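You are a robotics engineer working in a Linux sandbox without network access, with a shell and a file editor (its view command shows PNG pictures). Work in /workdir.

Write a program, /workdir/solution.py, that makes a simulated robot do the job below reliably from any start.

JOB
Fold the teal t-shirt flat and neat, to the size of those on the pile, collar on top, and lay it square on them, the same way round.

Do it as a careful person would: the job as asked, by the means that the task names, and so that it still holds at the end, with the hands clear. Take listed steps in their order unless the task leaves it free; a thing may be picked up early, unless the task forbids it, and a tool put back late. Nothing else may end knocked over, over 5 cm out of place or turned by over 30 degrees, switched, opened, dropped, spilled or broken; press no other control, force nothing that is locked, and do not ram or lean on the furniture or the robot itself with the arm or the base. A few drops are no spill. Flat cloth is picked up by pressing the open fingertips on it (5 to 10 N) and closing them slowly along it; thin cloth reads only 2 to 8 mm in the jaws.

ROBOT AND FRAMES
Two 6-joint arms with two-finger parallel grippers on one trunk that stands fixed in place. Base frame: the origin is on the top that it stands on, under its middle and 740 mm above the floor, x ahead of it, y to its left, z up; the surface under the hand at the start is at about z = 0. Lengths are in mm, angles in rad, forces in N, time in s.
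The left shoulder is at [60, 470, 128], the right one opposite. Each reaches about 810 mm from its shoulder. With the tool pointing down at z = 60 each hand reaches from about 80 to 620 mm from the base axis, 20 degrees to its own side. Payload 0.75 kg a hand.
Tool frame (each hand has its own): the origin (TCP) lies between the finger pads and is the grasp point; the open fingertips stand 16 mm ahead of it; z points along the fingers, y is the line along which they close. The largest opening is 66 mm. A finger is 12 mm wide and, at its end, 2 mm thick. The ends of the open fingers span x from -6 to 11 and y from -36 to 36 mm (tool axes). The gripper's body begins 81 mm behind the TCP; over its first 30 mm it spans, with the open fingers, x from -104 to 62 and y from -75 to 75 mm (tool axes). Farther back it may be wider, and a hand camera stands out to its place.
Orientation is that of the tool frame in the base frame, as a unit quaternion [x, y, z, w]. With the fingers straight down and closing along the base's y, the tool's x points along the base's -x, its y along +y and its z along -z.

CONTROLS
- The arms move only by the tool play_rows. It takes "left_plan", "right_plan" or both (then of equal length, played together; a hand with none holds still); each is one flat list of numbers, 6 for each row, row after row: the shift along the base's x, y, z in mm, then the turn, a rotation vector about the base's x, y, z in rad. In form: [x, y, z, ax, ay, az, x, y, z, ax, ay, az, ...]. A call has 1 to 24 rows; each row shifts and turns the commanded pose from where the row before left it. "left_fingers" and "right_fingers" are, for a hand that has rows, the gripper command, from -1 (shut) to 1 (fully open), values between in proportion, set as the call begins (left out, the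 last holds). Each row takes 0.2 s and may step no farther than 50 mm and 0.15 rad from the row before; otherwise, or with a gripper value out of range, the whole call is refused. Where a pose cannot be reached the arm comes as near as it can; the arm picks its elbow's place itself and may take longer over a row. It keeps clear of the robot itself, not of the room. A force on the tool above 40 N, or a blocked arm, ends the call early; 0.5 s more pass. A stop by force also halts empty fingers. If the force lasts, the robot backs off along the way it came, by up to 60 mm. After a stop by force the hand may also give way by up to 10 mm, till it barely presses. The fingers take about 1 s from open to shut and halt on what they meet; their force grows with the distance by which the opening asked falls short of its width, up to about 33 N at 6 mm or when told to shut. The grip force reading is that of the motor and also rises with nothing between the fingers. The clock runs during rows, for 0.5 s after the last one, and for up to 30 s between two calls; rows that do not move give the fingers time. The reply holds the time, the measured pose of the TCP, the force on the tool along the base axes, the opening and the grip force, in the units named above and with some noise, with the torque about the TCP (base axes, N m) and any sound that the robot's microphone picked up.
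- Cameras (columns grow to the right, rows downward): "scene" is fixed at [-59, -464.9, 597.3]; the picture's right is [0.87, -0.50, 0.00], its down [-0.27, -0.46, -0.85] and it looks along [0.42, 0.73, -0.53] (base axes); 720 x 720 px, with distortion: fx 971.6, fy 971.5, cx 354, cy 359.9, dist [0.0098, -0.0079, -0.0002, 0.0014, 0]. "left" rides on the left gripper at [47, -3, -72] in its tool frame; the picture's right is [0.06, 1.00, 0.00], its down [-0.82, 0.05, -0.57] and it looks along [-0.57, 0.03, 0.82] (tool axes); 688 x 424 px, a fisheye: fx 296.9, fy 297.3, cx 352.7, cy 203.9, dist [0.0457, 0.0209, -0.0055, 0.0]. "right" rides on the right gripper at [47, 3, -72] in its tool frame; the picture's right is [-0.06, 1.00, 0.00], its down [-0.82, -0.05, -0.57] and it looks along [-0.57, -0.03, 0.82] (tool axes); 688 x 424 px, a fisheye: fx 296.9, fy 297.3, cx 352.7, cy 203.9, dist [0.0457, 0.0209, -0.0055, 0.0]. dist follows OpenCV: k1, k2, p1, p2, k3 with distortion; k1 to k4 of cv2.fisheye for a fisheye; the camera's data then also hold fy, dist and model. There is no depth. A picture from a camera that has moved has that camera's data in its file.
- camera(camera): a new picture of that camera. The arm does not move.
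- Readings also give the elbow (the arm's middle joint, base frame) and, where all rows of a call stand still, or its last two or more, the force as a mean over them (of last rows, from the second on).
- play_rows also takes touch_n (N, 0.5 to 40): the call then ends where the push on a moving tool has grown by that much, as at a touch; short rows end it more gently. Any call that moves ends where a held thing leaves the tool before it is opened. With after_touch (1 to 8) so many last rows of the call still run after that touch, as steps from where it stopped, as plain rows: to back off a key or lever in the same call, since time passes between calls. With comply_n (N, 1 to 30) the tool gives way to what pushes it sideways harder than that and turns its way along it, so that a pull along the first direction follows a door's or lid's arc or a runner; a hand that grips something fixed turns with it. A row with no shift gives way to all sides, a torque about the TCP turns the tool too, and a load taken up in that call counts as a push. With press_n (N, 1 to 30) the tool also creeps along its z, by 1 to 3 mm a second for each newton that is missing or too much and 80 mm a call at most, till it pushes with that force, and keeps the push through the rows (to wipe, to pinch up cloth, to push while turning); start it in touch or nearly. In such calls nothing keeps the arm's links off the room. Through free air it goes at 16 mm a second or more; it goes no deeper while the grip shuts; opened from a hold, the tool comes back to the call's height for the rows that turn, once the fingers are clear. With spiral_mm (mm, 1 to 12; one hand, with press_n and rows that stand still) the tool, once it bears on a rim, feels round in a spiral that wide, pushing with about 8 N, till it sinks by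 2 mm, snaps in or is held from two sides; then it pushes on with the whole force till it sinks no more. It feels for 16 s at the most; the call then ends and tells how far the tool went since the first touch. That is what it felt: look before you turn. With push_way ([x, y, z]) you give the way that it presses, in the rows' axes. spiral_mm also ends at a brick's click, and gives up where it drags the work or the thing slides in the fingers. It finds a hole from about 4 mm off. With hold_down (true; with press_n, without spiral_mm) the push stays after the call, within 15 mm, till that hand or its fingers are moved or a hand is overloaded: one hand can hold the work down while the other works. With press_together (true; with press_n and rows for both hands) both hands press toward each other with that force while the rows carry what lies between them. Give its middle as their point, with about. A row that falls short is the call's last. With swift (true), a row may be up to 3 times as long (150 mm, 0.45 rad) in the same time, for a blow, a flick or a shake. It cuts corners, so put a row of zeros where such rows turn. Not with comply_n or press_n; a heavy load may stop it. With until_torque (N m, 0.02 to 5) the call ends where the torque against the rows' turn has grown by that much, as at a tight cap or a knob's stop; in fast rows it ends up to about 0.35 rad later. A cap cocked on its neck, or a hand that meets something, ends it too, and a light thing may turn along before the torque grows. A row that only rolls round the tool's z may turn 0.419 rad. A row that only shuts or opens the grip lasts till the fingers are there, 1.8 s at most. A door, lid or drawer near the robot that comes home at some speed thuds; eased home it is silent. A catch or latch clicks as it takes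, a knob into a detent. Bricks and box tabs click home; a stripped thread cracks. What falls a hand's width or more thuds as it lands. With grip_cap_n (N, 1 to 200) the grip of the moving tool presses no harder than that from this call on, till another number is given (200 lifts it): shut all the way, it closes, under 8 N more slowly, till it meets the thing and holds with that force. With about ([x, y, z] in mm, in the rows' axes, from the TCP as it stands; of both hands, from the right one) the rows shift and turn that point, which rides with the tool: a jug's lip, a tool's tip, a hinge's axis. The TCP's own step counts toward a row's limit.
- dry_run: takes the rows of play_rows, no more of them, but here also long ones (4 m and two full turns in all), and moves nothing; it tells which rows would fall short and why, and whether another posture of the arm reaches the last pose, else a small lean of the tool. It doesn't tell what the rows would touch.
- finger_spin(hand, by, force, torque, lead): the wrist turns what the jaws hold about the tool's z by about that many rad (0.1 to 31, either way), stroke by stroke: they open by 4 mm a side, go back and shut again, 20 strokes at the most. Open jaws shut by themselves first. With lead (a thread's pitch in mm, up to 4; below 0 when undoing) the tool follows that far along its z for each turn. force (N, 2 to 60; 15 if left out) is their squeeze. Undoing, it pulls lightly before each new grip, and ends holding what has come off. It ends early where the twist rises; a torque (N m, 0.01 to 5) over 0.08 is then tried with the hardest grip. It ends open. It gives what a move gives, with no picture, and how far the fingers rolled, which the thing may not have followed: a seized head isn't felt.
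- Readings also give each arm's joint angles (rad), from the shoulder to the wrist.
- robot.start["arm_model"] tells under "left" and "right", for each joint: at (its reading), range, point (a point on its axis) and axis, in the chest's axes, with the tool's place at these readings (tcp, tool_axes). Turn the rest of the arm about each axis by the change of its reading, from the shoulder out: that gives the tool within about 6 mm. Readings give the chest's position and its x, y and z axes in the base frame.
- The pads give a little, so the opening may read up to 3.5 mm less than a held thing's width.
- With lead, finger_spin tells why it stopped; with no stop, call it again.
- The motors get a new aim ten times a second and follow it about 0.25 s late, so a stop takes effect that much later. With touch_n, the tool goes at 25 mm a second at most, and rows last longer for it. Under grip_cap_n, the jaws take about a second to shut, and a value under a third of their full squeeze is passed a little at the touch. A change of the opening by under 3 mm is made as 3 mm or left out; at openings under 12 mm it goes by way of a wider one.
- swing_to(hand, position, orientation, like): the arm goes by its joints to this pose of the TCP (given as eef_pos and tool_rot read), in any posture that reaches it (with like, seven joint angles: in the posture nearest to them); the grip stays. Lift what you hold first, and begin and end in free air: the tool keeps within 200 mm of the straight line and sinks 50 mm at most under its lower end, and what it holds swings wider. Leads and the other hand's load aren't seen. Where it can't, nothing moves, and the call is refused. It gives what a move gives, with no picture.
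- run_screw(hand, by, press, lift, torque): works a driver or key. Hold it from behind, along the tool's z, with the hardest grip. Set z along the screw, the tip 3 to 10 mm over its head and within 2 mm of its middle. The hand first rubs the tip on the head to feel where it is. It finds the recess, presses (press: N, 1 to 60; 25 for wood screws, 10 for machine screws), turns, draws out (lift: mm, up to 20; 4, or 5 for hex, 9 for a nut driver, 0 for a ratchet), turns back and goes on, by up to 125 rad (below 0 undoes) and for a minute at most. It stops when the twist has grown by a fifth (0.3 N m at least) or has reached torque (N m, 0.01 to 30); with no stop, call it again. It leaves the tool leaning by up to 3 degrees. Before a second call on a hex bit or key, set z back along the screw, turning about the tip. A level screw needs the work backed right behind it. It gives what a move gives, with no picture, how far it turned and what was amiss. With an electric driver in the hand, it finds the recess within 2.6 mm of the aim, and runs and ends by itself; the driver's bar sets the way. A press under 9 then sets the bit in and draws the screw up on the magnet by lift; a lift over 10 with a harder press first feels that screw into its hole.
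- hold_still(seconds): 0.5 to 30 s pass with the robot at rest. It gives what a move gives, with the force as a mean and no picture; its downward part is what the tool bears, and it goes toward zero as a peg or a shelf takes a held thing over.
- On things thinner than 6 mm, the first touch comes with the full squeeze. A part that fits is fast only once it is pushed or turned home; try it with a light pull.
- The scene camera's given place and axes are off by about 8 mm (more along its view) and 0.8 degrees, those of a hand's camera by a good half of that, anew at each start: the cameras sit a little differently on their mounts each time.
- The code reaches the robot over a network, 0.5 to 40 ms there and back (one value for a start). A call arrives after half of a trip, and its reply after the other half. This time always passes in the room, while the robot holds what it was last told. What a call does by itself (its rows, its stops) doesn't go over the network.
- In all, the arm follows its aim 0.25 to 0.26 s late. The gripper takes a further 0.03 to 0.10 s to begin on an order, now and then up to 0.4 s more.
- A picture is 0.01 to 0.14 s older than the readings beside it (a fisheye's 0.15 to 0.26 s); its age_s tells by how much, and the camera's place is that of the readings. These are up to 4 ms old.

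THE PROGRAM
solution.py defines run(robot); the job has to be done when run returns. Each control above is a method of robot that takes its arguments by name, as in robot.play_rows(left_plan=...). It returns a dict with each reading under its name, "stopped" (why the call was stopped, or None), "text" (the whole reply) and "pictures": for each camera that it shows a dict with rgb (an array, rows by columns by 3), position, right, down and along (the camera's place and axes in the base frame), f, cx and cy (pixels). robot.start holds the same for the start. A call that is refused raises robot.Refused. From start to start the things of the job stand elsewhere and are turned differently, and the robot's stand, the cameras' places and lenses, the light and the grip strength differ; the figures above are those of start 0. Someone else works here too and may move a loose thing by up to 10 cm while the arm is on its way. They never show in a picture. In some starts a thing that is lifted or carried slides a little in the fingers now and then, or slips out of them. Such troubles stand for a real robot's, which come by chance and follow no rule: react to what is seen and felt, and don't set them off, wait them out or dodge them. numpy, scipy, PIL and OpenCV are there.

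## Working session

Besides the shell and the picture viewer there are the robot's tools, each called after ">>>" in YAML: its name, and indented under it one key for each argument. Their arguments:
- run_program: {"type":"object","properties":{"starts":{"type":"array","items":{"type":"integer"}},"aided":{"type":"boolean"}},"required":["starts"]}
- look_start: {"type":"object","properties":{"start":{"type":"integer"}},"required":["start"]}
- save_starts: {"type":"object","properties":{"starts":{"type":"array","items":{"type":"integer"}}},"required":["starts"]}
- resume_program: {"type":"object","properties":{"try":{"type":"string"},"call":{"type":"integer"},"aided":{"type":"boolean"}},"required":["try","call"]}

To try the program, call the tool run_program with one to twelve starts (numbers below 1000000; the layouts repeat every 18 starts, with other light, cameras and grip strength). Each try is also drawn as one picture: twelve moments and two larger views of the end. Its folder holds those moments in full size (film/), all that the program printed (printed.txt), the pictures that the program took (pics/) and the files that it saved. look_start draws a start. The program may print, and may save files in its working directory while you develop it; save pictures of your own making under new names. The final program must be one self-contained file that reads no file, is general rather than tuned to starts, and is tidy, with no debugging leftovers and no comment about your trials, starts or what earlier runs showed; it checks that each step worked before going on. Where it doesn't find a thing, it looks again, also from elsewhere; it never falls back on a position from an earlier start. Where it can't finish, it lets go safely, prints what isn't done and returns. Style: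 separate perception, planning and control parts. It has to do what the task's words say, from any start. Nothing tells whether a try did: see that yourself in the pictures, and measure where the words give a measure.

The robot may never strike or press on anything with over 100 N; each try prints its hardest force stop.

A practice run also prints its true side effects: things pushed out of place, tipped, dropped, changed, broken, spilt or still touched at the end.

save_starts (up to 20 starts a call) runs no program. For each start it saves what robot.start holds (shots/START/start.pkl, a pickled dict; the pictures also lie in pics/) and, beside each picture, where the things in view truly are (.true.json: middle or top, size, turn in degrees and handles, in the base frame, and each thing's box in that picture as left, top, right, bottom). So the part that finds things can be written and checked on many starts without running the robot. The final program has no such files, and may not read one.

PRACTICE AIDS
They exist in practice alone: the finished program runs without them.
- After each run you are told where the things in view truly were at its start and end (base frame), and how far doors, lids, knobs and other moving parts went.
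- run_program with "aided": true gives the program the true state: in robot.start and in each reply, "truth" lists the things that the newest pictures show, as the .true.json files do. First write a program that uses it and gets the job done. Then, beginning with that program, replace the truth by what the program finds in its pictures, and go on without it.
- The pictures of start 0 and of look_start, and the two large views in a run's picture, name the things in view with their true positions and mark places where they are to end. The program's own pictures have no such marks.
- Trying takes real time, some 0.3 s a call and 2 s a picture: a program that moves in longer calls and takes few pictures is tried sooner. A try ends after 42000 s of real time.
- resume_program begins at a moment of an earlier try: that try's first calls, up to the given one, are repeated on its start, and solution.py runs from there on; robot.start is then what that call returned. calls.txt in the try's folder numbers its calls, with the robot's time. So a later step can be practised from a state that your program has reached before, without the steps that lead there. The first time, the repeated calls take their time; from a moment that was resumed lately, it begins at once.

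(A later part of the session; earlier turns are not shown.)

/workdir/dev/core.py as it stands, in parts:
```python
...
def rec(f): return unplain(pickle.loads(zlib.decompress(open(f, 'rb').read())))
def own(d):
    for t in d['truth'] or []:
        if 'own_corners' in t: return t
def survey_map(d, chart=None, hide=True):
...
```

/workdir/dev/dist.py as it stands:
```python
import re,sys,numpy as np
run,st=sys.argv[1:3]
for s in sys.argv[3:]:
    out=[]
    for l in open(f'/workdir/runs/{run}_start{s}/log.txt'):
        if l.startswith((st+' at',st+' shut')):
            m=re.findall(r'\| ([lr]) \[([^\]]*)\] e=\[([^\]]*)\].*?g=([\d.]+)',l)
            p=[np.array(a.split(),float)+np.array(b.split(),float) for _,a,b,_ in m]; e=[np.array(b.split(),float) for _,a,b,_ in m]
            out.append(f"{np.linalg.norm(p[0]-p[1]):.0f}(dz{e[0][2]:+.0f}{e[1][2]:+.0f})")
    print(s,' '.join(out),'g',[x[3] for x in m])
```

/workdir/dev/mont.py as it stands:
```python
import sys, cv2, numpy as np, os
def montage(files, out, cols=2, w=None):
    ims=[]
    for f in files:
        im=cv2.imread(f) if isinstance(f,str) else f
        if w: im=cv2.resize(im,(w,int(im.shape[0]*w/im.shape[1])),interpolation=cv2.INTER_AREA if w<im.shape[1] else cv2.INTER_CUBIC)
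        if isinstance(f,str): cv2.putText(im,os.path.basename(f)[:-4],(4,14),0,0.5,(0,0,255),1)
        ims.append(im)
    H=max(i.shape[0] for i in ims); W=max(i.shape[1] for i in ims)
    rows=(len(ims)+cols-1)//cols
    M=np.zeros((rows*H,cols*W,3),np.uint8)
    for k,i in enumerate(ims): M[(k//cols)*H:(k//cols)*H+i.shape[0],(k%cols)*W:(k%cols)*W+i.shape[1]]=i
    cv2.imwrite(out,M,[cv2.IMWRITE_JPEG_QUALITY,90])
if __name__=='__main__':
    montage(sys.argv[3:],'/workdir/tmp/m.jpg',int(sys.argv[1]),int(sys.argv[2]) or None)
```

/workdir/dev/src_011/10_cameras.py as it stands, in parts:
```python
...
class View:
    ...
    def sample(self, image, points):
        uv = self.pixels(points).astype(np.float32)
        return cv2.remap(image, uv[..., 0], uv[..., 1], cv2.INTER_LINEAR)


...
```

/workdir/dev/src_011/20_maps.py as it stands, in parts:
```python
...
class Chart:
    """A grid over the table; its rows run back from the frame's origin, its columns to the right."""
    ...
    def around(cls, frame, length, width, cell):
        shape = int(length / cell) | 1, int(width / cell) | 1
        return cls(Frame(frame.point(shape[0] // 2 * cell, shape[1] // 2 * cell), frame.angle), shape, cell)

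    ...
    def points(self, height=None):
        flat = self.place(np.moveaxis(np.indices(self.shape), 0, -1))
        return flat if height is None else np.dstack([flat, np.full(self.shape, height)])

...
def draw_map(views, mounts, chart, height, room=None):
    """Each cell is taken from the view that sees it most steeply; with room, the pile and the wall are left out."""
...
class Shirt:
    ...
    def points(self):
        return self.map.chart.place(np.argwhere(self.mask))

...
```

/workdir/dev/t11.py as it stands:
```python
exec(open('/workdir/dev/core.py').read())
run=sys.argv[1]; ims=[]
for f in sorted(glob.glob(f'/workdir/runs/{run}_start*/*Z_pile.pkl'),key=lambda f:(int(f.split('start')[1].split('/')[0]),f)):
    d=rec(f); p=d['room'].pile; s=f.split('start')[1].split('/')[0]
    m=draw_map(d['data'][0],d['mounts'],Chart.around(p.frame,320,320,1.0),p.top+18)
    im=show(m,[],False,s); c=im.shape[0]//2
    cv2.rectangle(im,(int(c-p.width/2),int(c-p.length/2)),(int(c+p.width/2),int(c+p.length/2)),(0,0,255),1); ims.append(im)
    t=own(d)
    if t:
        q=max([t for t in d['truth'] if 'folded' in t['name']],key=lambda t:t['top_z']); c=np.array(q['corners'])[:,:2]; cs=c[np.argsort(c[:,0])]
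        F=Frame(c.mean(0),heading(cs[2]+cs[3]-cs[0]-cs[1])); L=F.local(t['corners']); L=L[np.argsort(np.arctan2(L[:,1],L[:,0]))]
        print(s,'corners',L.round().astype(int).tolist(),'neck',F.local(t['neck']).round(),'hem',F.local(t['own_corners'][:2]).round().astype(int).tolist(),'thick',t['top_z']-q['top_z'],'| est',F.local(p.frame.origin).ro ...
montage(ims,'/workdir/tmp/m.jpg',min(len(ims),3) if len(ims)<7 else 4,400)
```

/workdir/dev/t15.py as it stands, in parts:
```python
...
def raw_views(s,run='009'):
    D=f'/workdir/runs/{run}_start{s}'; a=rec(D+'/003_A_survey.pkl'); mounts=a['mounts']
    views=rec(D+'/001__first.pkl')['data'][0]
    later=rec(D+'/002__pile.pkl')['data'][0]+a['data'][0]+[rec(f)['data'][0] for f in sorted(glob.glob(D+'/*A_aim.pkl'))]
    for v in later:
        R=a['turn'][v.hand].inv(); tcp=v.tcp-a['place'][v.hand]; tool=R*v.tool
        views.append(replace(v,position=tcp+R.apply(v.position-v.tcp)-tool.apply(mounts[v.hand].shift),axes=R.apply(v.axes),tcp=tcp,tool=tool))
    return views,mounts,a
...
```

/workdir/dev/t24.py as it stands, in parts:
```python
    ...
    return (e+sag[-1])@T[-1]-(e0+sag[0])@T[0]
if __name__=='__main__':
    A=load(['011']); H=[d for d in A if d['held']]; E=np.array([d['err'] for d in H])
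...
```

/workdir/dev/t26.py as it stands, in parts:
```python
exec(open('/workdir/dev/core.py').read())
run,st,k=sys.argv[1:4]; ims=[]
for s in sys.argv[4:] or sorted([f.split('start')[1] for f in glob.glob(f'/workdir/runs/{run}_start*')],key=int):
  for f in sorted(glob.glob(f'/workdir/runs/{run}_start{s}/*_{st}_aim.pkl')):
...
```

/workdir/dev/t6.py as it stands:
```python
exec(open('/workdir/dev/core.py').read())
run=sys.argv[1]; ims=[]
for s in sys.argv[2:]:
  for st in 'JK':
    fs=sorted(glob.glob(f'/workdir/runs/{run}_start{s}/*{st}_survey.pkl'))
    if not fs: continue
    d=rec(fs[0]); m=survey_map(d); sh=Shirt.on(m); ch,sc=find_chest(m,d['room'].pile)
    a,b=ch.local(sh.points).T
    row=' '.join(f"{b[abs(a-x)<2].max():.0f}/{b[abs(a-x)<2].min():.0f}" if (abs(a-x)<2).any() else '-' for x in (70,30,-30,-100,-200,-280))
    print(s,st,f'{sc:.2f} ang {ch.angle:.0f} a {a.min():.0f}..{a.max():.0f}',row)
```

>>> run_program:
  starts: [560906,318394,776676,625280,787209,413711,169303,451281,13887,443147,570296,324364]
  aided: true

```text
start 560906: the program ran to its end; ended at 267 s after 140 calls; force stops 0; side effects: none; picture: runs/012_start560906/film.png
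truly, at the start (base frame, mm): teal t-shirt middle [205.0, 139.0, 19.0], its own corners (two of the hem, then the upper outer ends) [[174.0, 154.0, -4.0], [165.0, 131.0, -4.0], [219.0, 49.0, -5.0], [110.0, 211.0, -5.0]], the middle of its top edge [217.0, 185.0, -4.0], 25% lying open; sticky notes middle [572.0, -338.0, -1.0], turned -88.0 degrees; lint roller middle [379.0, 654.0, 20.0], turned -71.0 degrees; folded teal t-shirt middle [134.0, -185.0, 43.0]; folded teal t-shirt middle [140.0, -185.0, 23.0]; folded teal t-shirt middle [133.0, -180.0, 4.0]
truly, at the end (base frame, mm): teal t-shirt middle [124.0, -181.0, 64.0], its own corners (two of the hem, then the upper outer ends) [[236.0, -112.0, 65.0], [222.0, -222.0, 69.0], [170.0, -219.0, 69.0], [162.0, -203.0, 63.0]], the middle of its top edge [226.0, -136.0, 65.0], 29% lying open; folded teal t-shirt middle [132.0, -185.0, 41.0]; folded teal t-shirt middle [139.0, -185.0, 22.0]; folded teal t-shirt middle [133.0, -180.0, 3.0]; sticky notes middle [572.0, -338.0, -1.0], turned -88.0 degrees; lint roller middle [379.0, 654.0, 20.0], turned -71.0 degrees

start 318394: the program ran to its end; ended at 235 s after 124 calls; force stops 0; side effects: none; picture: runs/012_start318394/film.png
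truly, at the start (base frame, mm): teal t-shirt middle [285.0, 160.0, 17.0], its own corners (two of the hem, then the upper outer ends) [[251.0, 159.0, -6.0], [254.0, 134.0, -6.0], [339.0, 87.0, -6.0], [168.0, 179.0, -7.0]], the middle of its top edge [274.0, 206.0, -6.0], 25% lying open; folded teal t-shirt middle [143.0, -214.0, 41.0]; folded teal t-shirt middle [148.0, -212.0, 22.0]; folded teal t-shirt middle [140.0, -210.0, 2.0]
truly, at the end (base frame, mm): teal t-shirt middle [127.0, -213.0, 63.0], its own corners (two of the hem, then the upper outer ends) [[205.0, -123.0, 60.0], [224.0, -236.0, 62.0], [134.0, -167.0, 63.0], [173.0, -253.0, 68.0]], the middle of its top edge [221.0, -165.0, 57.0], 25% lying open; folded teal t-shirt middle [139.0, -215.0, 38.0]; folded teal t-shirt middle [147.0, -213.0, 19.0]; folded teal t-shirt middle [140.0, -210.0, 1.0]; lint roller middle [451.0, 598.0, 18.0], turned -76.0 degrees; sticky notes middle [565.0, -406.0, -3.0], turned -93.0 degrees

start 776676: the program ran to its end; ended at 238 s after 124 calls; force stops 0; side effects: none; picture: runs/012_start776676/film.png
truly, at the start (base frame, mm): teal t-shirt middle [327.0, 69.0, 19.0], its own corners (two of the hem, then the upper outer ends) [[304.0, 94.0, -4.0], [287.0, 75.0, -4.0], [311.0, -20.0, -5.0], [261.0, 168.0, -5.0]], the middle of its top edge [354.0, 109.0, -4.0], 25% lying open; folded teal t-shirt middle [131.0, -211.0, 43.0]; folded teal t-shirt middle [136.0, -214.0, 23.0]; folded teal t-shirt middle [132.0, -207.0, 4.0]; lint roller middle [582.0, 495.0, 20.0], turned -91.0 degrees
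truly, at the end (base frame, mm): teal t-shirt middle [120.0, -214.0, 64.0], its own corners (two of the hem, then the upper outer ends) [[222.0, -217.0, 67.0], [175.0, -302.0, 64.0], [174.0, -214.0, 71.0], [152.0, -243.0, 58.0]], the middle of its top edge [222.0, -263.0, 55.0], 28% lying open; folded teal t-shirt middle [128.0, -211.0, 40.0]; folded teal t-shirt middle [135.0, -214.0, 22.0]; folded teal t-shirt middle [132.0, -207.0, 3.0]; sticky notes middle [417.0, -502.0, -1.0], turned -108.0 degrees; lint roller middle [582.0, 495.0, 20.0], turned -91.0 degrees

start 625280: the program ran to its end; ended at 264 s after 139 calls; force stops 0; side effects: none; picture: runs/012_start625280/film.png
truly, at the start (base frame, mm): teal t-shirt middle [317.0, 104.0, 15.0], its own corners (two of the hem, then the upper outer ends) [[284.0, 115.0, -8.0], [278.0, 90.0, -8.0], [343.0, 17.0, -8.0], [213.0, 162.0, -9.0]], the middle of its top edge [322.0, 151.0, -8.0], 25% lying open; folded teal t-shirt middle [186.0, -223.0, 39.0]; folded teal t-shirt middle [192.0, -222.0, 20.0]; folded teal t-shirt middle [185.0, -218.0, 0.0]
truly, at the end (base frame, mm): teal t-shirt middle [180.0, -230.0, 60.0], its own corners (two of the hem, then the upper outer ends) [[278.0, -189.0, 53.0], [262.0, -252.0, 62.0], [232.0, -201.0, 74.0], [232.0, -253.0, 69.0]], the middle of its top edge [292.0, -211.0, 52.0], 27% lying open; folded teal t-shirt middle [184.0, -223.0, 37.0]; folded teal t-shirt middle [191.0, -223.0, 18.0]; folded teal t-shirt middle [185.0, -218.0, 0.0]; sticky notes middle [520.0, -452.0, -5.0], turned -100.0 degrees; lint roller middle [533.0, 557.0, 16.0], turned -83.0 degrees

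start 787209: the program ran to its end; ended at 225 s after 123 calls; force stops 0; side effects: none; picture: runs/012_start787209/film.png
truly, at the start (base frame, mm): teal t-shirt middle [342.0, 35.0, 22.0], its own corners (two of the hem, then the upper outer ends) [[313.0, 53.0, -1.0], [302.0, 30.0, -1.0], [350.0, -55.0, -2.0], [253.0, 114.0, -2.0]], the middle of its top edge [358.0, 80.0, -1.0], 25% lying open; folded teal t-shirt middle [95.0, -226.0, 46.0]; folded teal t-shirt middle [100.0, -229.0, 26.0]; folded teal t-shirt middle [97.0, -221.0, 7.0]; lint roller middle [570.0, 469.0, 23.0], turned -87.0 degrees
truly, at the end (base frame, mm): teal t-shirt middle [75.0, -232.0, 68.0], its own corners (two of the hem, then the upper outer ends) [[165.0, -272.0, 68.0], [117.0, -316.0, 64.0], [110.0, -244.0, 77.0], [87.0, -260.0, 60.0]], the middle of its top edge [181.0, -275.0, 64.0], 26% lying open; folded teal t-shirt middle [85.0, -224.0, 42.0]; folded teal t-shirt middle [95.0, -228.0, 23.0]; folded teal t-shirt middle [93.0, -220.0, 6.0]; lint roller middle [570.0, 469.0, 23.0], turned -87.0 degrees; sticky notes middle [475.0, -536.0, 2.0], turned -104.0 degrees

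start 413711: the program ran to its end; ended at 234 s after 123 calls; force stops 0; side effects: none; picture: runs/012_start413711/film.png
truly, at the start (base frame, mm): teal t-shirt middle [321.0, 146.0, 19.0], its own corners (two of the hem, then the upper outer ends) [[301.0, 173.0, -4.0], [282.0, 156.0, -4.0], [295.0, 59.0, -4.0], [267.0, 252.0, -4.0]], the middle of its top edge [352.0, 182.0, -4.0], 25% lying open; folded teal t-shirt middle [192.0, -158.0, 44.0]; folded teal t-shirt middle [198.0, -157.0, 24.0]; lint roller middle [526.0, 564.0, 20.0], turned -85.0 degrees; folded teal t-shirt middle [190.0, -154.0, 4.0]
truly, at the end (base frame, mm): teal t-shirt middle [187.0, -153.0, 66.0], its own corners (two of the hem, then the upper outer ends) [[262.0, -57.0, 56.0], [289.0, -175.0, 62.0], [245.0, -117.0, 67.0], [240.0, -149.0, 60.0]], the middle of its top edge [288.0, -118.0, 56.0], 27% lying open; folded teal t-shirt middle [191.0, -159.0, 41.0]; folded teal t-shirt middle [198.0, -158.0, 22.0]; folded teal t-shirt middle [190.0, -154.0, 4.0]; sticky notes middle [475.0, -444.0, 0.0], turned -102.0 degrees; lint roller middle [526.0, 564.0, 20.0], turned -85.0 degrees

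start 169303: the program ran to its end; ended at 261 s after 138 calls; force stops 0; side effects: none; picture: runs/012_start169303/film.png
truly, at the start (base frame, mm): teal t-shirt middle [286.0, -5.0, 24.0], its own corners (two of the hem, then the upper outer ends) [[261.0, 18.0, 1.0], [245.0, -2.0, 1.0], [275.0, -95.0, 0.0], [215.0, 89.0, 0.0]], the middle of its top edge [310.0, 36.0, 1.0], 25% lying open; folded teal t-shirt middle [135.0, -244.0, 48.0]; folded teal t-shirt middle [141.0, -246.0, 28.0]; folded teal t-shirt middle [136.0, -239.0, 9.0]; lint roller middle [591.0, 396.0, 25.0], turned -93.0 degrees; sticky notes middle [393.0, -594.0, 4.0], turned -110.0 degrees
truly, at the end (base frame, mm): teal t-shirt middle [131.0, -244.0, 69.0], its own corners (two of the hem, then the upper outer ends) [[241.0, -247.0, 68.0], [201.0, -310.0, 74.0], [177.0, -212.0, 71.0], [155.0, -291.0, 77.0]], the middle of its top edge [242.0, -266.0, 64.0], 25% lying open; folded teal t-shirt middle [132.0, -243.0, 46.0]; folded teal t-shirt middle [140.0, -246.0, 27.0]; folded teal t-shirt middle [136.0, -239.0, 8.0]; lint roller middle [591.0, 396.0, 25.0], turned -93.0 degrees; sticky notes middle [393.0, -594.0, 4.0], turned -110.0 degrees

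start 451281: the program ran to its end; ended at 253 s after 124 calls; force stops 0; side effects: none; picture: runs/012_start451281/film.png
truly, at the start (base frame, mm): teal t-shirt middle [220.0, 105.0, 19.0], its own corners (two of the hem, then the upper outer ends) [[186.0, 105.0, -4.0], [188.0, 80.0, -4.0], [274.0, 33.0, -5.0], [102.0, 125.0, -5.0]], the middle of its top edge [209.0, 152.0, -4.0], 25% lying open; folded teal t-shirt middle [153.0, -257.0, 43.0]; folded teal t-shirt middle [159.0, -260.0, 23.0]; folded teal t-shirt middle [155.0, -252.0, 4.0]; lint roller middle [439.0, 562.0, 20.0], turned -75.0 degrees
truly, at the end (base frame, mm): teal t-shirt middle [141.0, -259.0, 67.0], its own corners (two of the hem, then the upper outer ends) [[233.0, -286.0, 63.0], [185.0, -354.0, 60.0], [196.0, -257.0, 79.0], [148.0, -299.0, 61.0]], the middle of its top edge [244.0, -309.0, 57.0], 28% lying open; folded teal t-shirt middle [151.0, -257.0, 40.0]; folded teal t-shirt middle [157.0, -260.0, 21.0]; folded teal t-shirt middle [155.0, -252.0, 3.0]; lint roller middle [439.0, 562.0, 20.0], turned -75.0 degrees; sticky notes middle [560.0, -441.0, -1.0], turned -92.0 degrees

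start 13887: the program ran to its end; ended at 236 s after 124 calls; force stops 0; side effects: none; picture: runs/012_start13887/film.png
truly, at the start (base frame, mm): teal t-shirt middle [335.0, 42.0, 25.0], its own corners (two of the hem, then the upper outer ends) [[303.0, 54.0, 1.0], [296.0, 30.0, 1.0], [359.0, -45.0, 1.0], [233.0, 103.0, 1.0]], the middle of its top edge [342.0, 89.0, 1.0], 25% lying open; folded teal t-shirt middle [85.0, -235.0, 49.0]; folded teal t-shirt middle [91.0, -238.0, 29.0]; folded teal t-shirt middle [87.0, -231.0, 9.0]; lint roller middle [595.0, 490.0, 25.0], turned -91.0 degrees
truly, at the end (base frame, mm): teal t-shirt middle [75.0, -237.0, 69.0], its own corners (two of the hem, then the upper outer ends) [[201.0, -228.0, 67.0], [130.0, -326.0, 72.0], [126.0, -218.0, 71.0], [89.0, -287.0, 66.0]], the middle of its top edge [186.0, -268.0, 61.0], 27% lying open; folded teal t-shirt middle [83.0, -235.0, 46.0]; folded teal t-shirt middle [90.0, -238.0, 27.0]; folded teal t-shirt middle [86.0, -231.0, 9.0]; sticky notes middle [442.0, -509.0, 5.0], turned -108.0 degrees

start 443147: the program ran to its end; ended at 257 s after 139 calls; force stops 0; side effects: none; picture: runs/012_start443147/film.png
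truly, at the start (base frame, mm): teal t-shirt middle [225.0, 177.0, 17.0], its own corners (two of the hem, then the upper outer ends) [[192.0, 184.0, -6.0], [188.0, 159.0, -6.0], [261.0, 93.0, -7.0], [116.0, 224.0, -7.0]], the middle of its top edge [226.0, 224.0, -7.0], 25% lying open; sticky notes middle [551.0, -374.0, -3.0], turned -94.0 degrees; lint roller middle [471.0, 633.0, 18.0], turned -77.0 degrees; folded teal t-shirt middle [213.0, -156.0, 41.0]; folded teal t-shirt middle [218.0, -153.0, 21.0]; folded teal t-shirt middle [210.0, -153.0, 2.0]
truly, at the end (base frame, mm): teal t-shirt middle [204.0, -159.0, 65.0], its own corners (two of the hem, then the upper outer ends) [[263.0, -93.0, 64.0], [310.0, -148.0, 56.0], [204.0, -104.0, 86.0], [244.0, -140.0, 62.0]], the middle of its top edge [285.0, -89.0, 53.0], 27% lying open; folded teal t-shirt middle [212.0, -157.0, 39.0]; folded teal t-shirt middle [218.0, -153.0, 20.0]; folded teal t-shirt middle [210.0, -153.0, 1.0]; sticky notes middle [551.0, -374.0, -3.0], turned -94.0 degrees

start 570296: the program ran to its end; ended at 234 s after 126 calls; force stops 0; side effects: none; picture: runs/012_start570296/film.png
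truly, at the start (base frame, mm): teal t-shirt middle [220.0, 99.0, 19.0], its own corners (two of the hem, then the upper outer ends) [[187.0, 108.0, -5.0], [182.0, 83.0, -5.0], [250.0, 14.0, -5.0], [113.0, 152.0, -5.0]], the middle of its top edge [223.0, 147.0, -5.0], 25% lying open; folded teal t-shirt middle [119.0, -206.0, 43.0]; folded teal t-shirt middle [125.0, -204.0, 23.0]; folded teal t-shirt middle [117.0, -201.0, 3.0]; lint roller middle [466.0, 535.0, 19.0], turned -76.0 degrees
truly, at the end (base frame, mm): teal t-shirt middle [122.0, -202.0, 66.0], its own corners (two of the hem, then the upper outer ends) [[198.0, -125.0, 58.0], [228.0, -228.0, 60.0], [160.0, -149.0, 66.0], [172.0, -188.0, 57.0]], the middle of its top edge [226.0, -170.0, 54.0], 27% lying open; folded teal t-shirt middle [119.0, -206.0, 42.0]; folded teal t-shirt middle [125.0, -204.0, 22.0]; folded teal t-shirt middle [117.0, -201.0, 3.0]; lint roller middle [466.0, 535.0, 19.0], turned -76.0 degrees; sticky notes middle [567.0, -470.0, -1.0], turned -93.0 degrees

start 324364: the program ran to its end; ended at 225 s after 120 calls; force stops 0; side effects: none; picture: runs/012_start324364/film.png
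truly, at the start (base frame, mm): teal t-shirt middle [330.0, 46.0, 23.0], its own corners (two of the hem, then the upper outer ends) [[301.0, 64.0, -1.0], [290.0, 41.0, -1.0], [338.0, -44.0, -1.0], [241.0, 125.0, -1.0]], the middle of its top edge [346.0, 91.0, -1.0], 25% lying open; folded teal t-shirt middle [182.0, -222.0, 47.0]; folded teal t-shirt middle [188.0, -221.0, 27.0]; folded teal t-shirt middle [181.0, -217.0, 7.0]; lint roller middle [597.0, 482.0, 23.0], turned -91.0 degrees
truly, at the end (base frame, mm): teal t-shirt middle [169.0, -222.0, 69.0], its own corners (two of the hem, then the upper outer ends) [[244.0, -157.0, 76.0], [284.0, -260.0, 62.0], [193.0, -195.0, 69.0], [205.0, -197.0, 62.0]], the middle of its top edge [273.0, -196.0, 60.0], 27% lying open; folded teal t-shirt middle [181.0, -223.0, 43.0]; folded teal t-shirt middle [188.0, -222.0, 25.0]; folded teal t-shirt middle [181.0, -218.0, 7.0]; sticky notes middle [448.0, -517.0, 3.0], turned -108.0 degrees; lint roller middle [597.0, 482.0, 23.0], turned -91.0 degrees
```

```bash
cd /workdir/dev; S="560906 318394 776676 625280 787209 413711 169303 451281 13887 443147 570296 324364"; python3 t11.py 012; python3 t6.py 012 $S | grep " K "; python3 dist.py 012 J $S; python3 dist.py 012 K $S; grep -h "^[ZP] scene\|^P pressed" ../runs/012_start{560906,625280,169303,443147}/log.txt | cut -c1-75; grep -h '!!' ../runs/012_start*/log.txt | cut -c1-150
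```

```text
13887 corners [[-89, -83], [105, -84], [118, 80], [-81, 86]] neck [120.   2.] hem [[122, 45], [85, -71]] thick 34.0 | est [13.  1.] 1
169303 corners [[-79, -72], [112, -82], [101, 92], [-77, 89]] neck [125.   3.] hem [[119, 21], [94, -49]] thick 35.0 | est [18. -0.] 0
169303 corners [[-79, -73], [112, -82], [102, 91], [-78, 90]] neck [124.   3.] hem [[119, 21], [94, -49]] thick 36.0 | est [17.  0.] 0
318394 corners [[-84, -73], [104, -75], [102, 100], [-86, 88]] neck [108.  14.] hem [[110, 59], [82, -52]] thick 44.0 | est [18.  1.] 0
324364 corners [[-84, -74], [102, -95], [93, 102], [-84, 91]] neck [109.   2.] hem [[91, 47], [102, -63]] thick 39.0 | est [16.  1.] 1
413711 corners [[-83, -68], [105, -95], [107, 96], [-82, 75]] neck [117.  10.] hem [[111, 76], [101, -45]] thick 39.0 | est [19.  2.] 1
443147 corners [[-84, -75], [115, -72], [107, 87], [-86, 78]] neck [111.  12.] hem [[92, 21], [96, -51]] thick 45.0 | est [11.  3.] 0
443147 corners [[-90, -76], [115, -73], [107, 87], [-92, 79]] neck [112.  11.] hem [[92, 21], [96, -51]] thick 45.0 | est [11.  3.] 0
451281 corners [[-87, -76], [95, -112], [115, 76], [-72, 98]] neck [119.  -9.] hem [[99, 7], [83, -74]] thick 42.0 | est [19.  5.] 1
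560906 corners [[-78, -77], [100, -88], [115, 98], [-86, 91]] neck [111.  38.] hem [[124, 61], [97, -47]] thick 43.0 | est [10.  5.] 1
560906 corners [[-80, -78], [100, -89], [89, 122], [-87, 92]] neck [112.  38.] hem [[125, 60], [97, -47]] thick 43.0 | est [10.  4.] 1
570296 corners [[-81, -80], [111, -97], [114, 91], [-69, 94]] neck [126.  -4.] hem [[115, 48], [107, -58]] thick 48.0 | est [11.  2.] 0
625280 corners [[-100, -85], [108, -101], [115, 78], [-83, 75]] neck [121.  -6.] hem [[111, 19], [85, -40]] thick 31.0 | est [16.  3.] 1
625280 corners [[-100, -86], [108, -101], [115, 78], [-84, 76]] neck [121.  -5.] hem [[111, 19], [85, -40]] thick 31.0 | est [16.  3.] 1
776676 corners [[-98, -71], [108, -87], [109, 83], [-70, 92]] neck [119. -14.] hem [[103, 29], [89, -67]] thick 39.0 | est [18.  2.] 1
787209 corners [[-81, -78], [101, -90], [133, 57], [-74, 87]] neck [120. -12.] hem [[104, -15], [75, -74]] thick 43.0 | est [23.  3.] 1
560906 K 1.07 ang 6 a -329..112 79/-82 81/-84 86/-81 89/-82 86/-86 82/-83
318394 K 1.06 ang 6 a -334..115 81/-87 84/-86 90/-83 93/-86 88/-85 88/-83
776676 K 1.04 ang 7 a -329..111 82/-84 84/-85 92/-84 96/-81 95/-77 94/-79
625280 K 1.03 ang 6 a -330..115 77/-90 80/-88 84/-87 89/-86 84/-81 80/-85
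787209 K 1.08 ang 5 a -328..119 71/-88 75/-86 80/-83 82/-81 83/-80 78/-81
413711 K 1.05 ang 6 a -331..118 87/-80 91/-82 92/-79 93/-76 90/-75 88/-77
169303 K 1.05 ang 6 a -330..111 79/-86 84/-85 88/-81 95/-76 100/-69 102/-71
451281 K 1.02 ang 7 a -333..113 80/-84 85/-85 92/-86 100/-85 99/-79 98/-75
13887 K 1.04 ang 8 a -327..109 68/-94 72/-92 80/-92 84/-86 84/-88 85/-87
443147 K 1.06 ang 7 a -328..113 85/-82 86/-81 92/-78 94/-75 92/-71 88/-71
570296 K 1.01 ang 5 a -331..113 83/-86 89/-84 94/-85 96/-81 97/-80 92/-79
324364 K 1.05 ang 5 a -328..111 85/-84 89/-80 94/-79 96/-81 97/-78 98/-79
560906 391(dz+2-0) 404(dz-7+2) 403(dz-10-2) 404(dz+1-2) 406(dz+2-2) 405(dz-1+3) g ['2.9', '3.9']
318394 382(dz-2+2) 393(dz-2-4) 394(dz-3-4) 397(dz-1+2) 399(dz+2-8) 396(dz-2+2) g ['3.6', '3.9']
776676 398(dz+1+5) 408(dz-2+2) 408(dz-3-1) 413(dz-2-2) 415(dz-2-3) 415(dz+4+1) g ['3.8', '4.2']
625280 390(dz+2+2) 398(dz-2+0) 401(dz-8-1) 401(dz-2-2) 407(dz-1-0) 405(dz-4+1) g ['3.1', '3.1']
787209 390(dz+2+1) 397(dz-10+4) 402(dz-0-5) 402(dz+3-2) 407(dz+0-5) 403(dz-0+2) g ['4.0', '3.1']
413711 396(dz+0+3) 403(dz-6-5) 408(dz+3-2) 407(dz-2+0) 412(dz-2-7) 410(dz-2+5) g ['4.2', '4.0']
169303 401(dz+5+1) 407(dz-5-2) 413(dz+1+1) 412(dz-6-2) 418(dz+4-6) 415(dz-2-0) g ['4.4', '3.7']
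451281 392(dz+3+2) 401(dz-7+3) 404(dz-3-1) 406(dz-3-2) 407(dz+2-6) 405(dz-1+2) g ['3.5', '3.2']
13887 395(dz+1+2) 402(dz-6+1) 408(dz-3-1) 406(dz-12-3) 412(dz+3-3) 410(dz+0-0) g ['4.0', '3.2']
443147 397(dz+2+2) 401(dz-3-3) 406(dz+2-5) 410(dz-3-4) 414(dz-2-7) 412(dz-2+1) g ['3.6', '3.4']
570296 396(dz+3+2) 403(dz-0-1) 405(dz-7-3) 408(dz-3-4) 414(dz-1-1) 413(dz-1+2) g ['3.1', '4.1']
324364 413(dz+7+1) 422(dz-3+0) 424(dz-0-3) 423(dz-4-3) 428(dz+0-2) 427(dz-0+0) g ['3.1', '4.3']
560906 45(dz+10+5) 50(dz+5-3) 48(dz-8+1) 49(dz-2-4) 50(dz+4+0) 51(dz-4-3) g ['6.8', '6.5']
318394 59(dz+10+5) 63(dz+1-3) 64(dz-5-2) 65(dz+1+1) 64(dz+2+2) 64(dz-5-2) g ['7.6', '6.4']
776676 58(dz+9+6) 64(dz+2-2) 64(dz-2-4) 62(dz-10+1) 63(dz-2-3) 63(dz+1-2) g ['6.2', '6.4']
625280 67(dz+8+4) 68(dz+2-4) 72(dz-2-2) 72(dz-6+1) 70(dz+2-1) 71(dz+2-1) g ['6.6', '6.2']
787209 51(dz+10+3) 54(dz-1-3) 57(dz-2+0) 58(dz-5-2) 55(dz-13-1) 55(dz-1-2) g ['6.7', '7.1']
413711 55(dz+9+4) 61(dz+1-3) 60(dz+3-2) 57(dz-7-0) 61(dz+4+2) 60(dz-6+2) g ['6.1', '6.3']
169303 50(dz+9+2) 56(dz+3-3) 54(dz-1-2) 56(dz-12+2) 55(dz+3-2) 55(dz-3-2) g ['6.8', '6.5']
451281 67(dz+9+3) 71(dz+2-2) 71(dz-1-1) 73(dz-9-0) 72(dz-1-3) 73(dz-1-1) g ['7.0', '6.4']
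13887 53(dz+9+4) 56(dz+5-2) 57(dz-9-3) 58(dz-1-1) 57(dz-8-3) 61(dz+1-2) g ['6.1', '6.9']
443147 61(dz+7+1) 65(dz+2-6) 66(dz+2-3) 66(dz-4-1) 66(dz-4+1) 64(dz+1+2) g ['7.0', '6.3']
570296 51(dz+8+2) 54(dz+2-3) 53(dz-6-1) 57(dz-0-3) 57(dz+3-1) 56(dz+13+9) 57(dz+12+7) g ['6.2', '6.4']
324364 64(dz+10+4) 69(dz+2-4) 70(dz-8+0) 69(dz+4+2) 68(dz-2+3) 70(dz-2-1) g ['6.5', '6.8']
Z scene top=96.0 own=[[235, -112, 65], [222, -222, 69], [169, -219, 69], [1
P pressed t=247.6 w=1559 | r [  39 -149   83] e=[ -0.1   3.1 -12.1] yaw=8 t
P scene top=96.0 own=[[236, -112, 65], [222, -222, 69], [170, -219, 69], [1
P pressed t=255.0 w=1594 | r [  51 -233   83] e=[  1.2   1.  -10.6] yaw=8 t
P scene top=96.0 own=[[236, -112, 65], [222, -222, 69], [170, -219, 69], [1
Z scene top=96.0 own=[[236, -112, 65], [222, -222, 69], [170, -219, 69], [1
Z scene top=81.0 own=[[278, -189, 53], [262, -252, 62], [232, -201, 74], [2
P pressed t=243.1 w=1471 | r [ 100 -194   76] e=[ -1.3   0.3 -13.4] yaw=6 t
P scene top=81.0 own=[[278, -189, 53], [262, -252, 62], [232, -201, 74], [2
P pressed t=251.1 w=1505 | r [ 109 -278   76] e=[ 0.6 -0.3 -8.9] yaw=6 tilt
P scene top=81.0 own=[[278, -189, 53], [262, -252, 62], [232, -201, 74], [2
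Z scene top=81.0 own=[[278, -189, 53], [262, -252, 62], [232, -201, 74], [2
Z scene top=94.0 own=[[241, -247, 68], [201, -310, 74], [177, -212, 71], [1
P pressed t=240.7 w=1554 | r [  70 -185   86] e=[  0.7  -0.  -14. ] yaw=-14
P scene top=95.0 own=[[241, -247, 68], [201, -310, 74], [177, -212, 71], [1
P pressed t=248.2 w=1583 | r [  50 -266   86] e=[-0.6 -0.2 -9.5] yaw=-14 ti
P scene top=95.0 own=[[241, -247, 68], [201, -310, 74], [177, -212, 71], [1
Z scene top=95.0 own=[[241, -247, 68], [201, -310, 74], [177, -212, 71], [1
Z scene top=96.0 own=[[263, -93, 64], [310, -148, 56], [204, -104, 86], [24
P pressed t=236.7 w=1494 | r [ 116 -174   81] e=[  0.8   1.  -13.2] yaw=37 
P scene top=96.0 own=[[263, -93, 64], [310, -148, 56], [204, -104, 86], [24
P pressed t=244.3 w=1527 | r [ 166 -241   81] e=[ -0.2   0.6 -13.5] yaw=37 
P scene top=96.0 own=[[263, -93, 64], [310, -148, 56], [204, -104, 86], [24
Z scene top=96.0 own=[[263, -93, 64], [310, -148, 56], [204, -104, 86], [24
   !! B 116.6 left hand out of reach, approa row 1 (row 1: the arm would meet the robot's body; short by 8.0 mm and 0.0 rad)
   !! B 116.9 left hand out of reach, approa row 4 (row 4: the arm would meet the robot's body; short by 3.0 mm and 0.017 rad)
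   !! B 118.7 left hand out of reach, approa row 1 (row 1: the arm would meet the robot's body; short by 17.0 mm and 0.0 rad)
   !! B 115.6 left hand out of reach, approa row 1 (row 1: the arm would meet the robot's body; short by 9.0 mm and 0.0 rad)
   !! K 214.9 left hand out of reach, approa row 4 (row 4: the arm would meet the robot's body; short by 8.0 mm and 0.122 rad)
   !! K 215.6 left hand out of reach, approa row 1 (row 1: the arm would meet the robot's body; short by 9.0 mm and 0.105 rad)
   !! K 218.3 left hand out of reach, approa row 1 (row 1: the arm would meet the robot's body; short by 10.0 mm and 0.0 rad)
```

View /workdir/tmp/m.jpg

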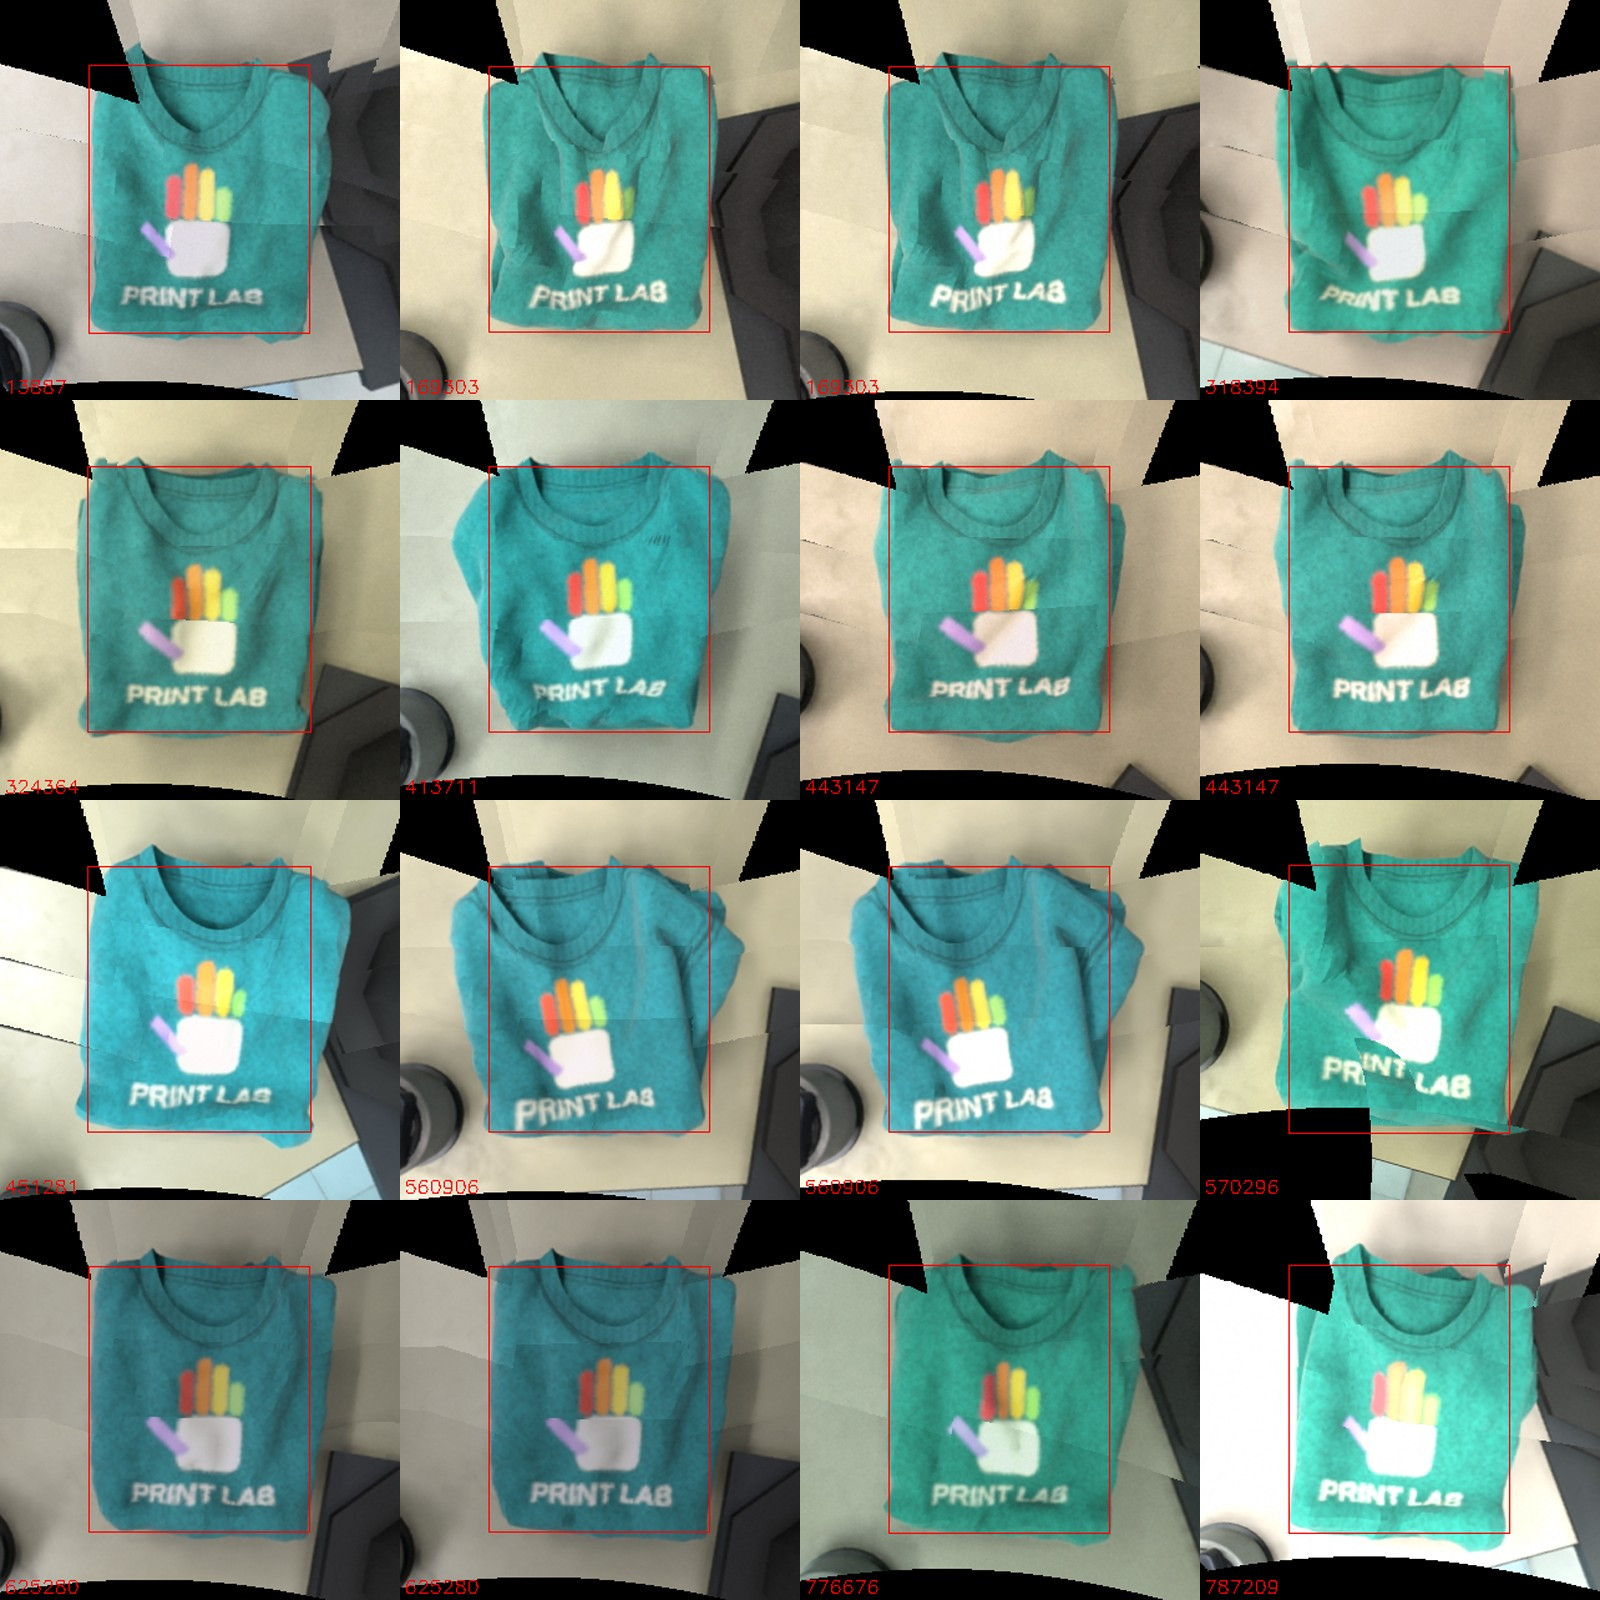

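```bash
cd /workdir/dev; cat > t27.py <<'E'
exec(open('/workdir/dev/core.py').read())
def sweep(views,chart,heights):
    cost=[]
    G=[cv2.cvtColor(v.rgb,cv2.COLOR_RGB2GRAY).astype(np.float32) for v in views]
    G=[cv2.GaussianBlur(g,(0,0),.8)-cv2.GaussianBlur(g,(0,0),4) for g in G]; G=[g/np.sqrt(cv2.GaussianBlur(g*g,(0,0),5)+1) for g in G]
    for z in heights:
        P=chart.points(z); S=[v.sample(g,P) for v,g in zip(views,G)]; W=[v.sample(v.clear*255,P)>250 for v in views]
        num=sum(S[i]*S[j]*(W[i]&W[j]) for i,j in itertools.combinations(range(len(S)),2)); den=sum((W[i]&W[j])*1. for i,j in itertools.combinations(range(len(S)),2))
        cost.append(cv2.GaussianBlur(num.astype(np.float32),(0,0),7/chart.cell)/(cv2.GaussianBlur(den,(0,0),7/chart.cell)+.05))
    return heights[np.argmax(cost,0)].astype(np.float32)
def surface(d,p,z):
    ch=Chart.around(p.frame,290,290,1.0); H=sweep(d['data'][0],ch,np.arange(z-35,z+35,1.5)); H=ndimage.median_filter(H,11)
    P=np.dstack([ch.points(),H]); ch2=replace(ch); ch2.points=lambda h:P
    return H,draw_map(d['data'][0],d['mounts'],ch2,0)
if __name__=='__main__':
  run=sys.argv[1]; ims=[]
  S=sys.argv[2:] or sorted([f.split('start')[1] for f in glob.glob(f'/workdir/runs/{run}_start*')],key=int)
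  for s,pat,dz in [(s,'002__pile',0) for s in S[:3]]+[(s,'*Z_pile',25) for s in S]:
    fs=sorted(glob.glob(f'/workdir/runs/{run}_start{s}/{pat}.pkl'))
    if not fs: continue
    d=rec(fs[-1]); p=d['room'].pile; H,m=surface(d,p,p.top+dz); c=145; core=H[c-90:c+90,c-72:c+72]-p.top
    im=cv2.applyColorMap(np.clip((H-p.top-dz+25)*5,0,255).astype(np.uint8),cv2.COLORMAP_JET); im[~m.cloth]=255; cv2.putText(im,s+(' pile' if not dz else ''),(3,14),0,.5,(0,0,0)); ims.append(im)
    k=glob.glob(f'/workdir/runs/{run}_start{s}/*K_survey.pkl'); k=rec(k[0]); t=own(k)
    print(s,dz,np.percentile(core,[5,25,50,75,95]).round(),'std',core.std().round(1),('strip',t['centre'][2]-min(c[2] for c in t['own_corners']),t['top_z']-min(c[2] for c in t['own_corners'])) if t else '')
  montage(ims,'/workdir/tmp/m.jpg',5,290)
E
python3 t27.py 012
```

```text
13887 0 [-18.  -4.  -0.   1.   4.] std 9.7 ('strip', 6.0, 22.0)
169303 0 [-8. -2. -0.  1.  4.] std 5.9 ('strip', 6.0, 27.0)
318394 0 [-6. -2. -0.  1.  4.] std 5.8 ('strip', 8.0, 26.0)
13887 25 [ 8. 20. 27. 30. 38.] std 10.5 ('strip', 6.0, 22.0)
169303 25 [14. 23. 29. 34. 40.] std 7.7 ('strip', 6.0, 27.0)
318394 25 [18. 24. 29. 36. 48.] std 8.8 ('strip', 8.0, 26.0)
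324364 25 [23. 26. 35. 42. 48.] std 8.8 ('strip', 8.0, 27.0)
413711 25 [19. 23. 28. 34. 40.] std 7.3 ('strip', 7.0, 25.0)
443147 25 [22. 28. 32. 40. 52.] std 10.3 ('strip', 8.0, 26.0)
451281 25 [18. 29. 35. 41. 45.] std 8.9 ('strip', 7.0, 25.0)
560906 25 [17. 21. 26. 38. 47.] std 9.6 ('strip', 7.0, 28.0)
570296 25 [-7. 21. 30. 38. 50.] std 14.4 ('strip', 7.0, 25.0)
625280 25 [22. 26. 32. 37. 38.] std 6.3 ('strip', 7.0, 23.0)
776676 25 [16. 23. 29. 39. 45.] std 9.8 ('strip', 7.0, 28.0)
787209 25 [22. 26. 35. 40. 47.] std 8.4 ('strip', 10.0, 32.0)
```

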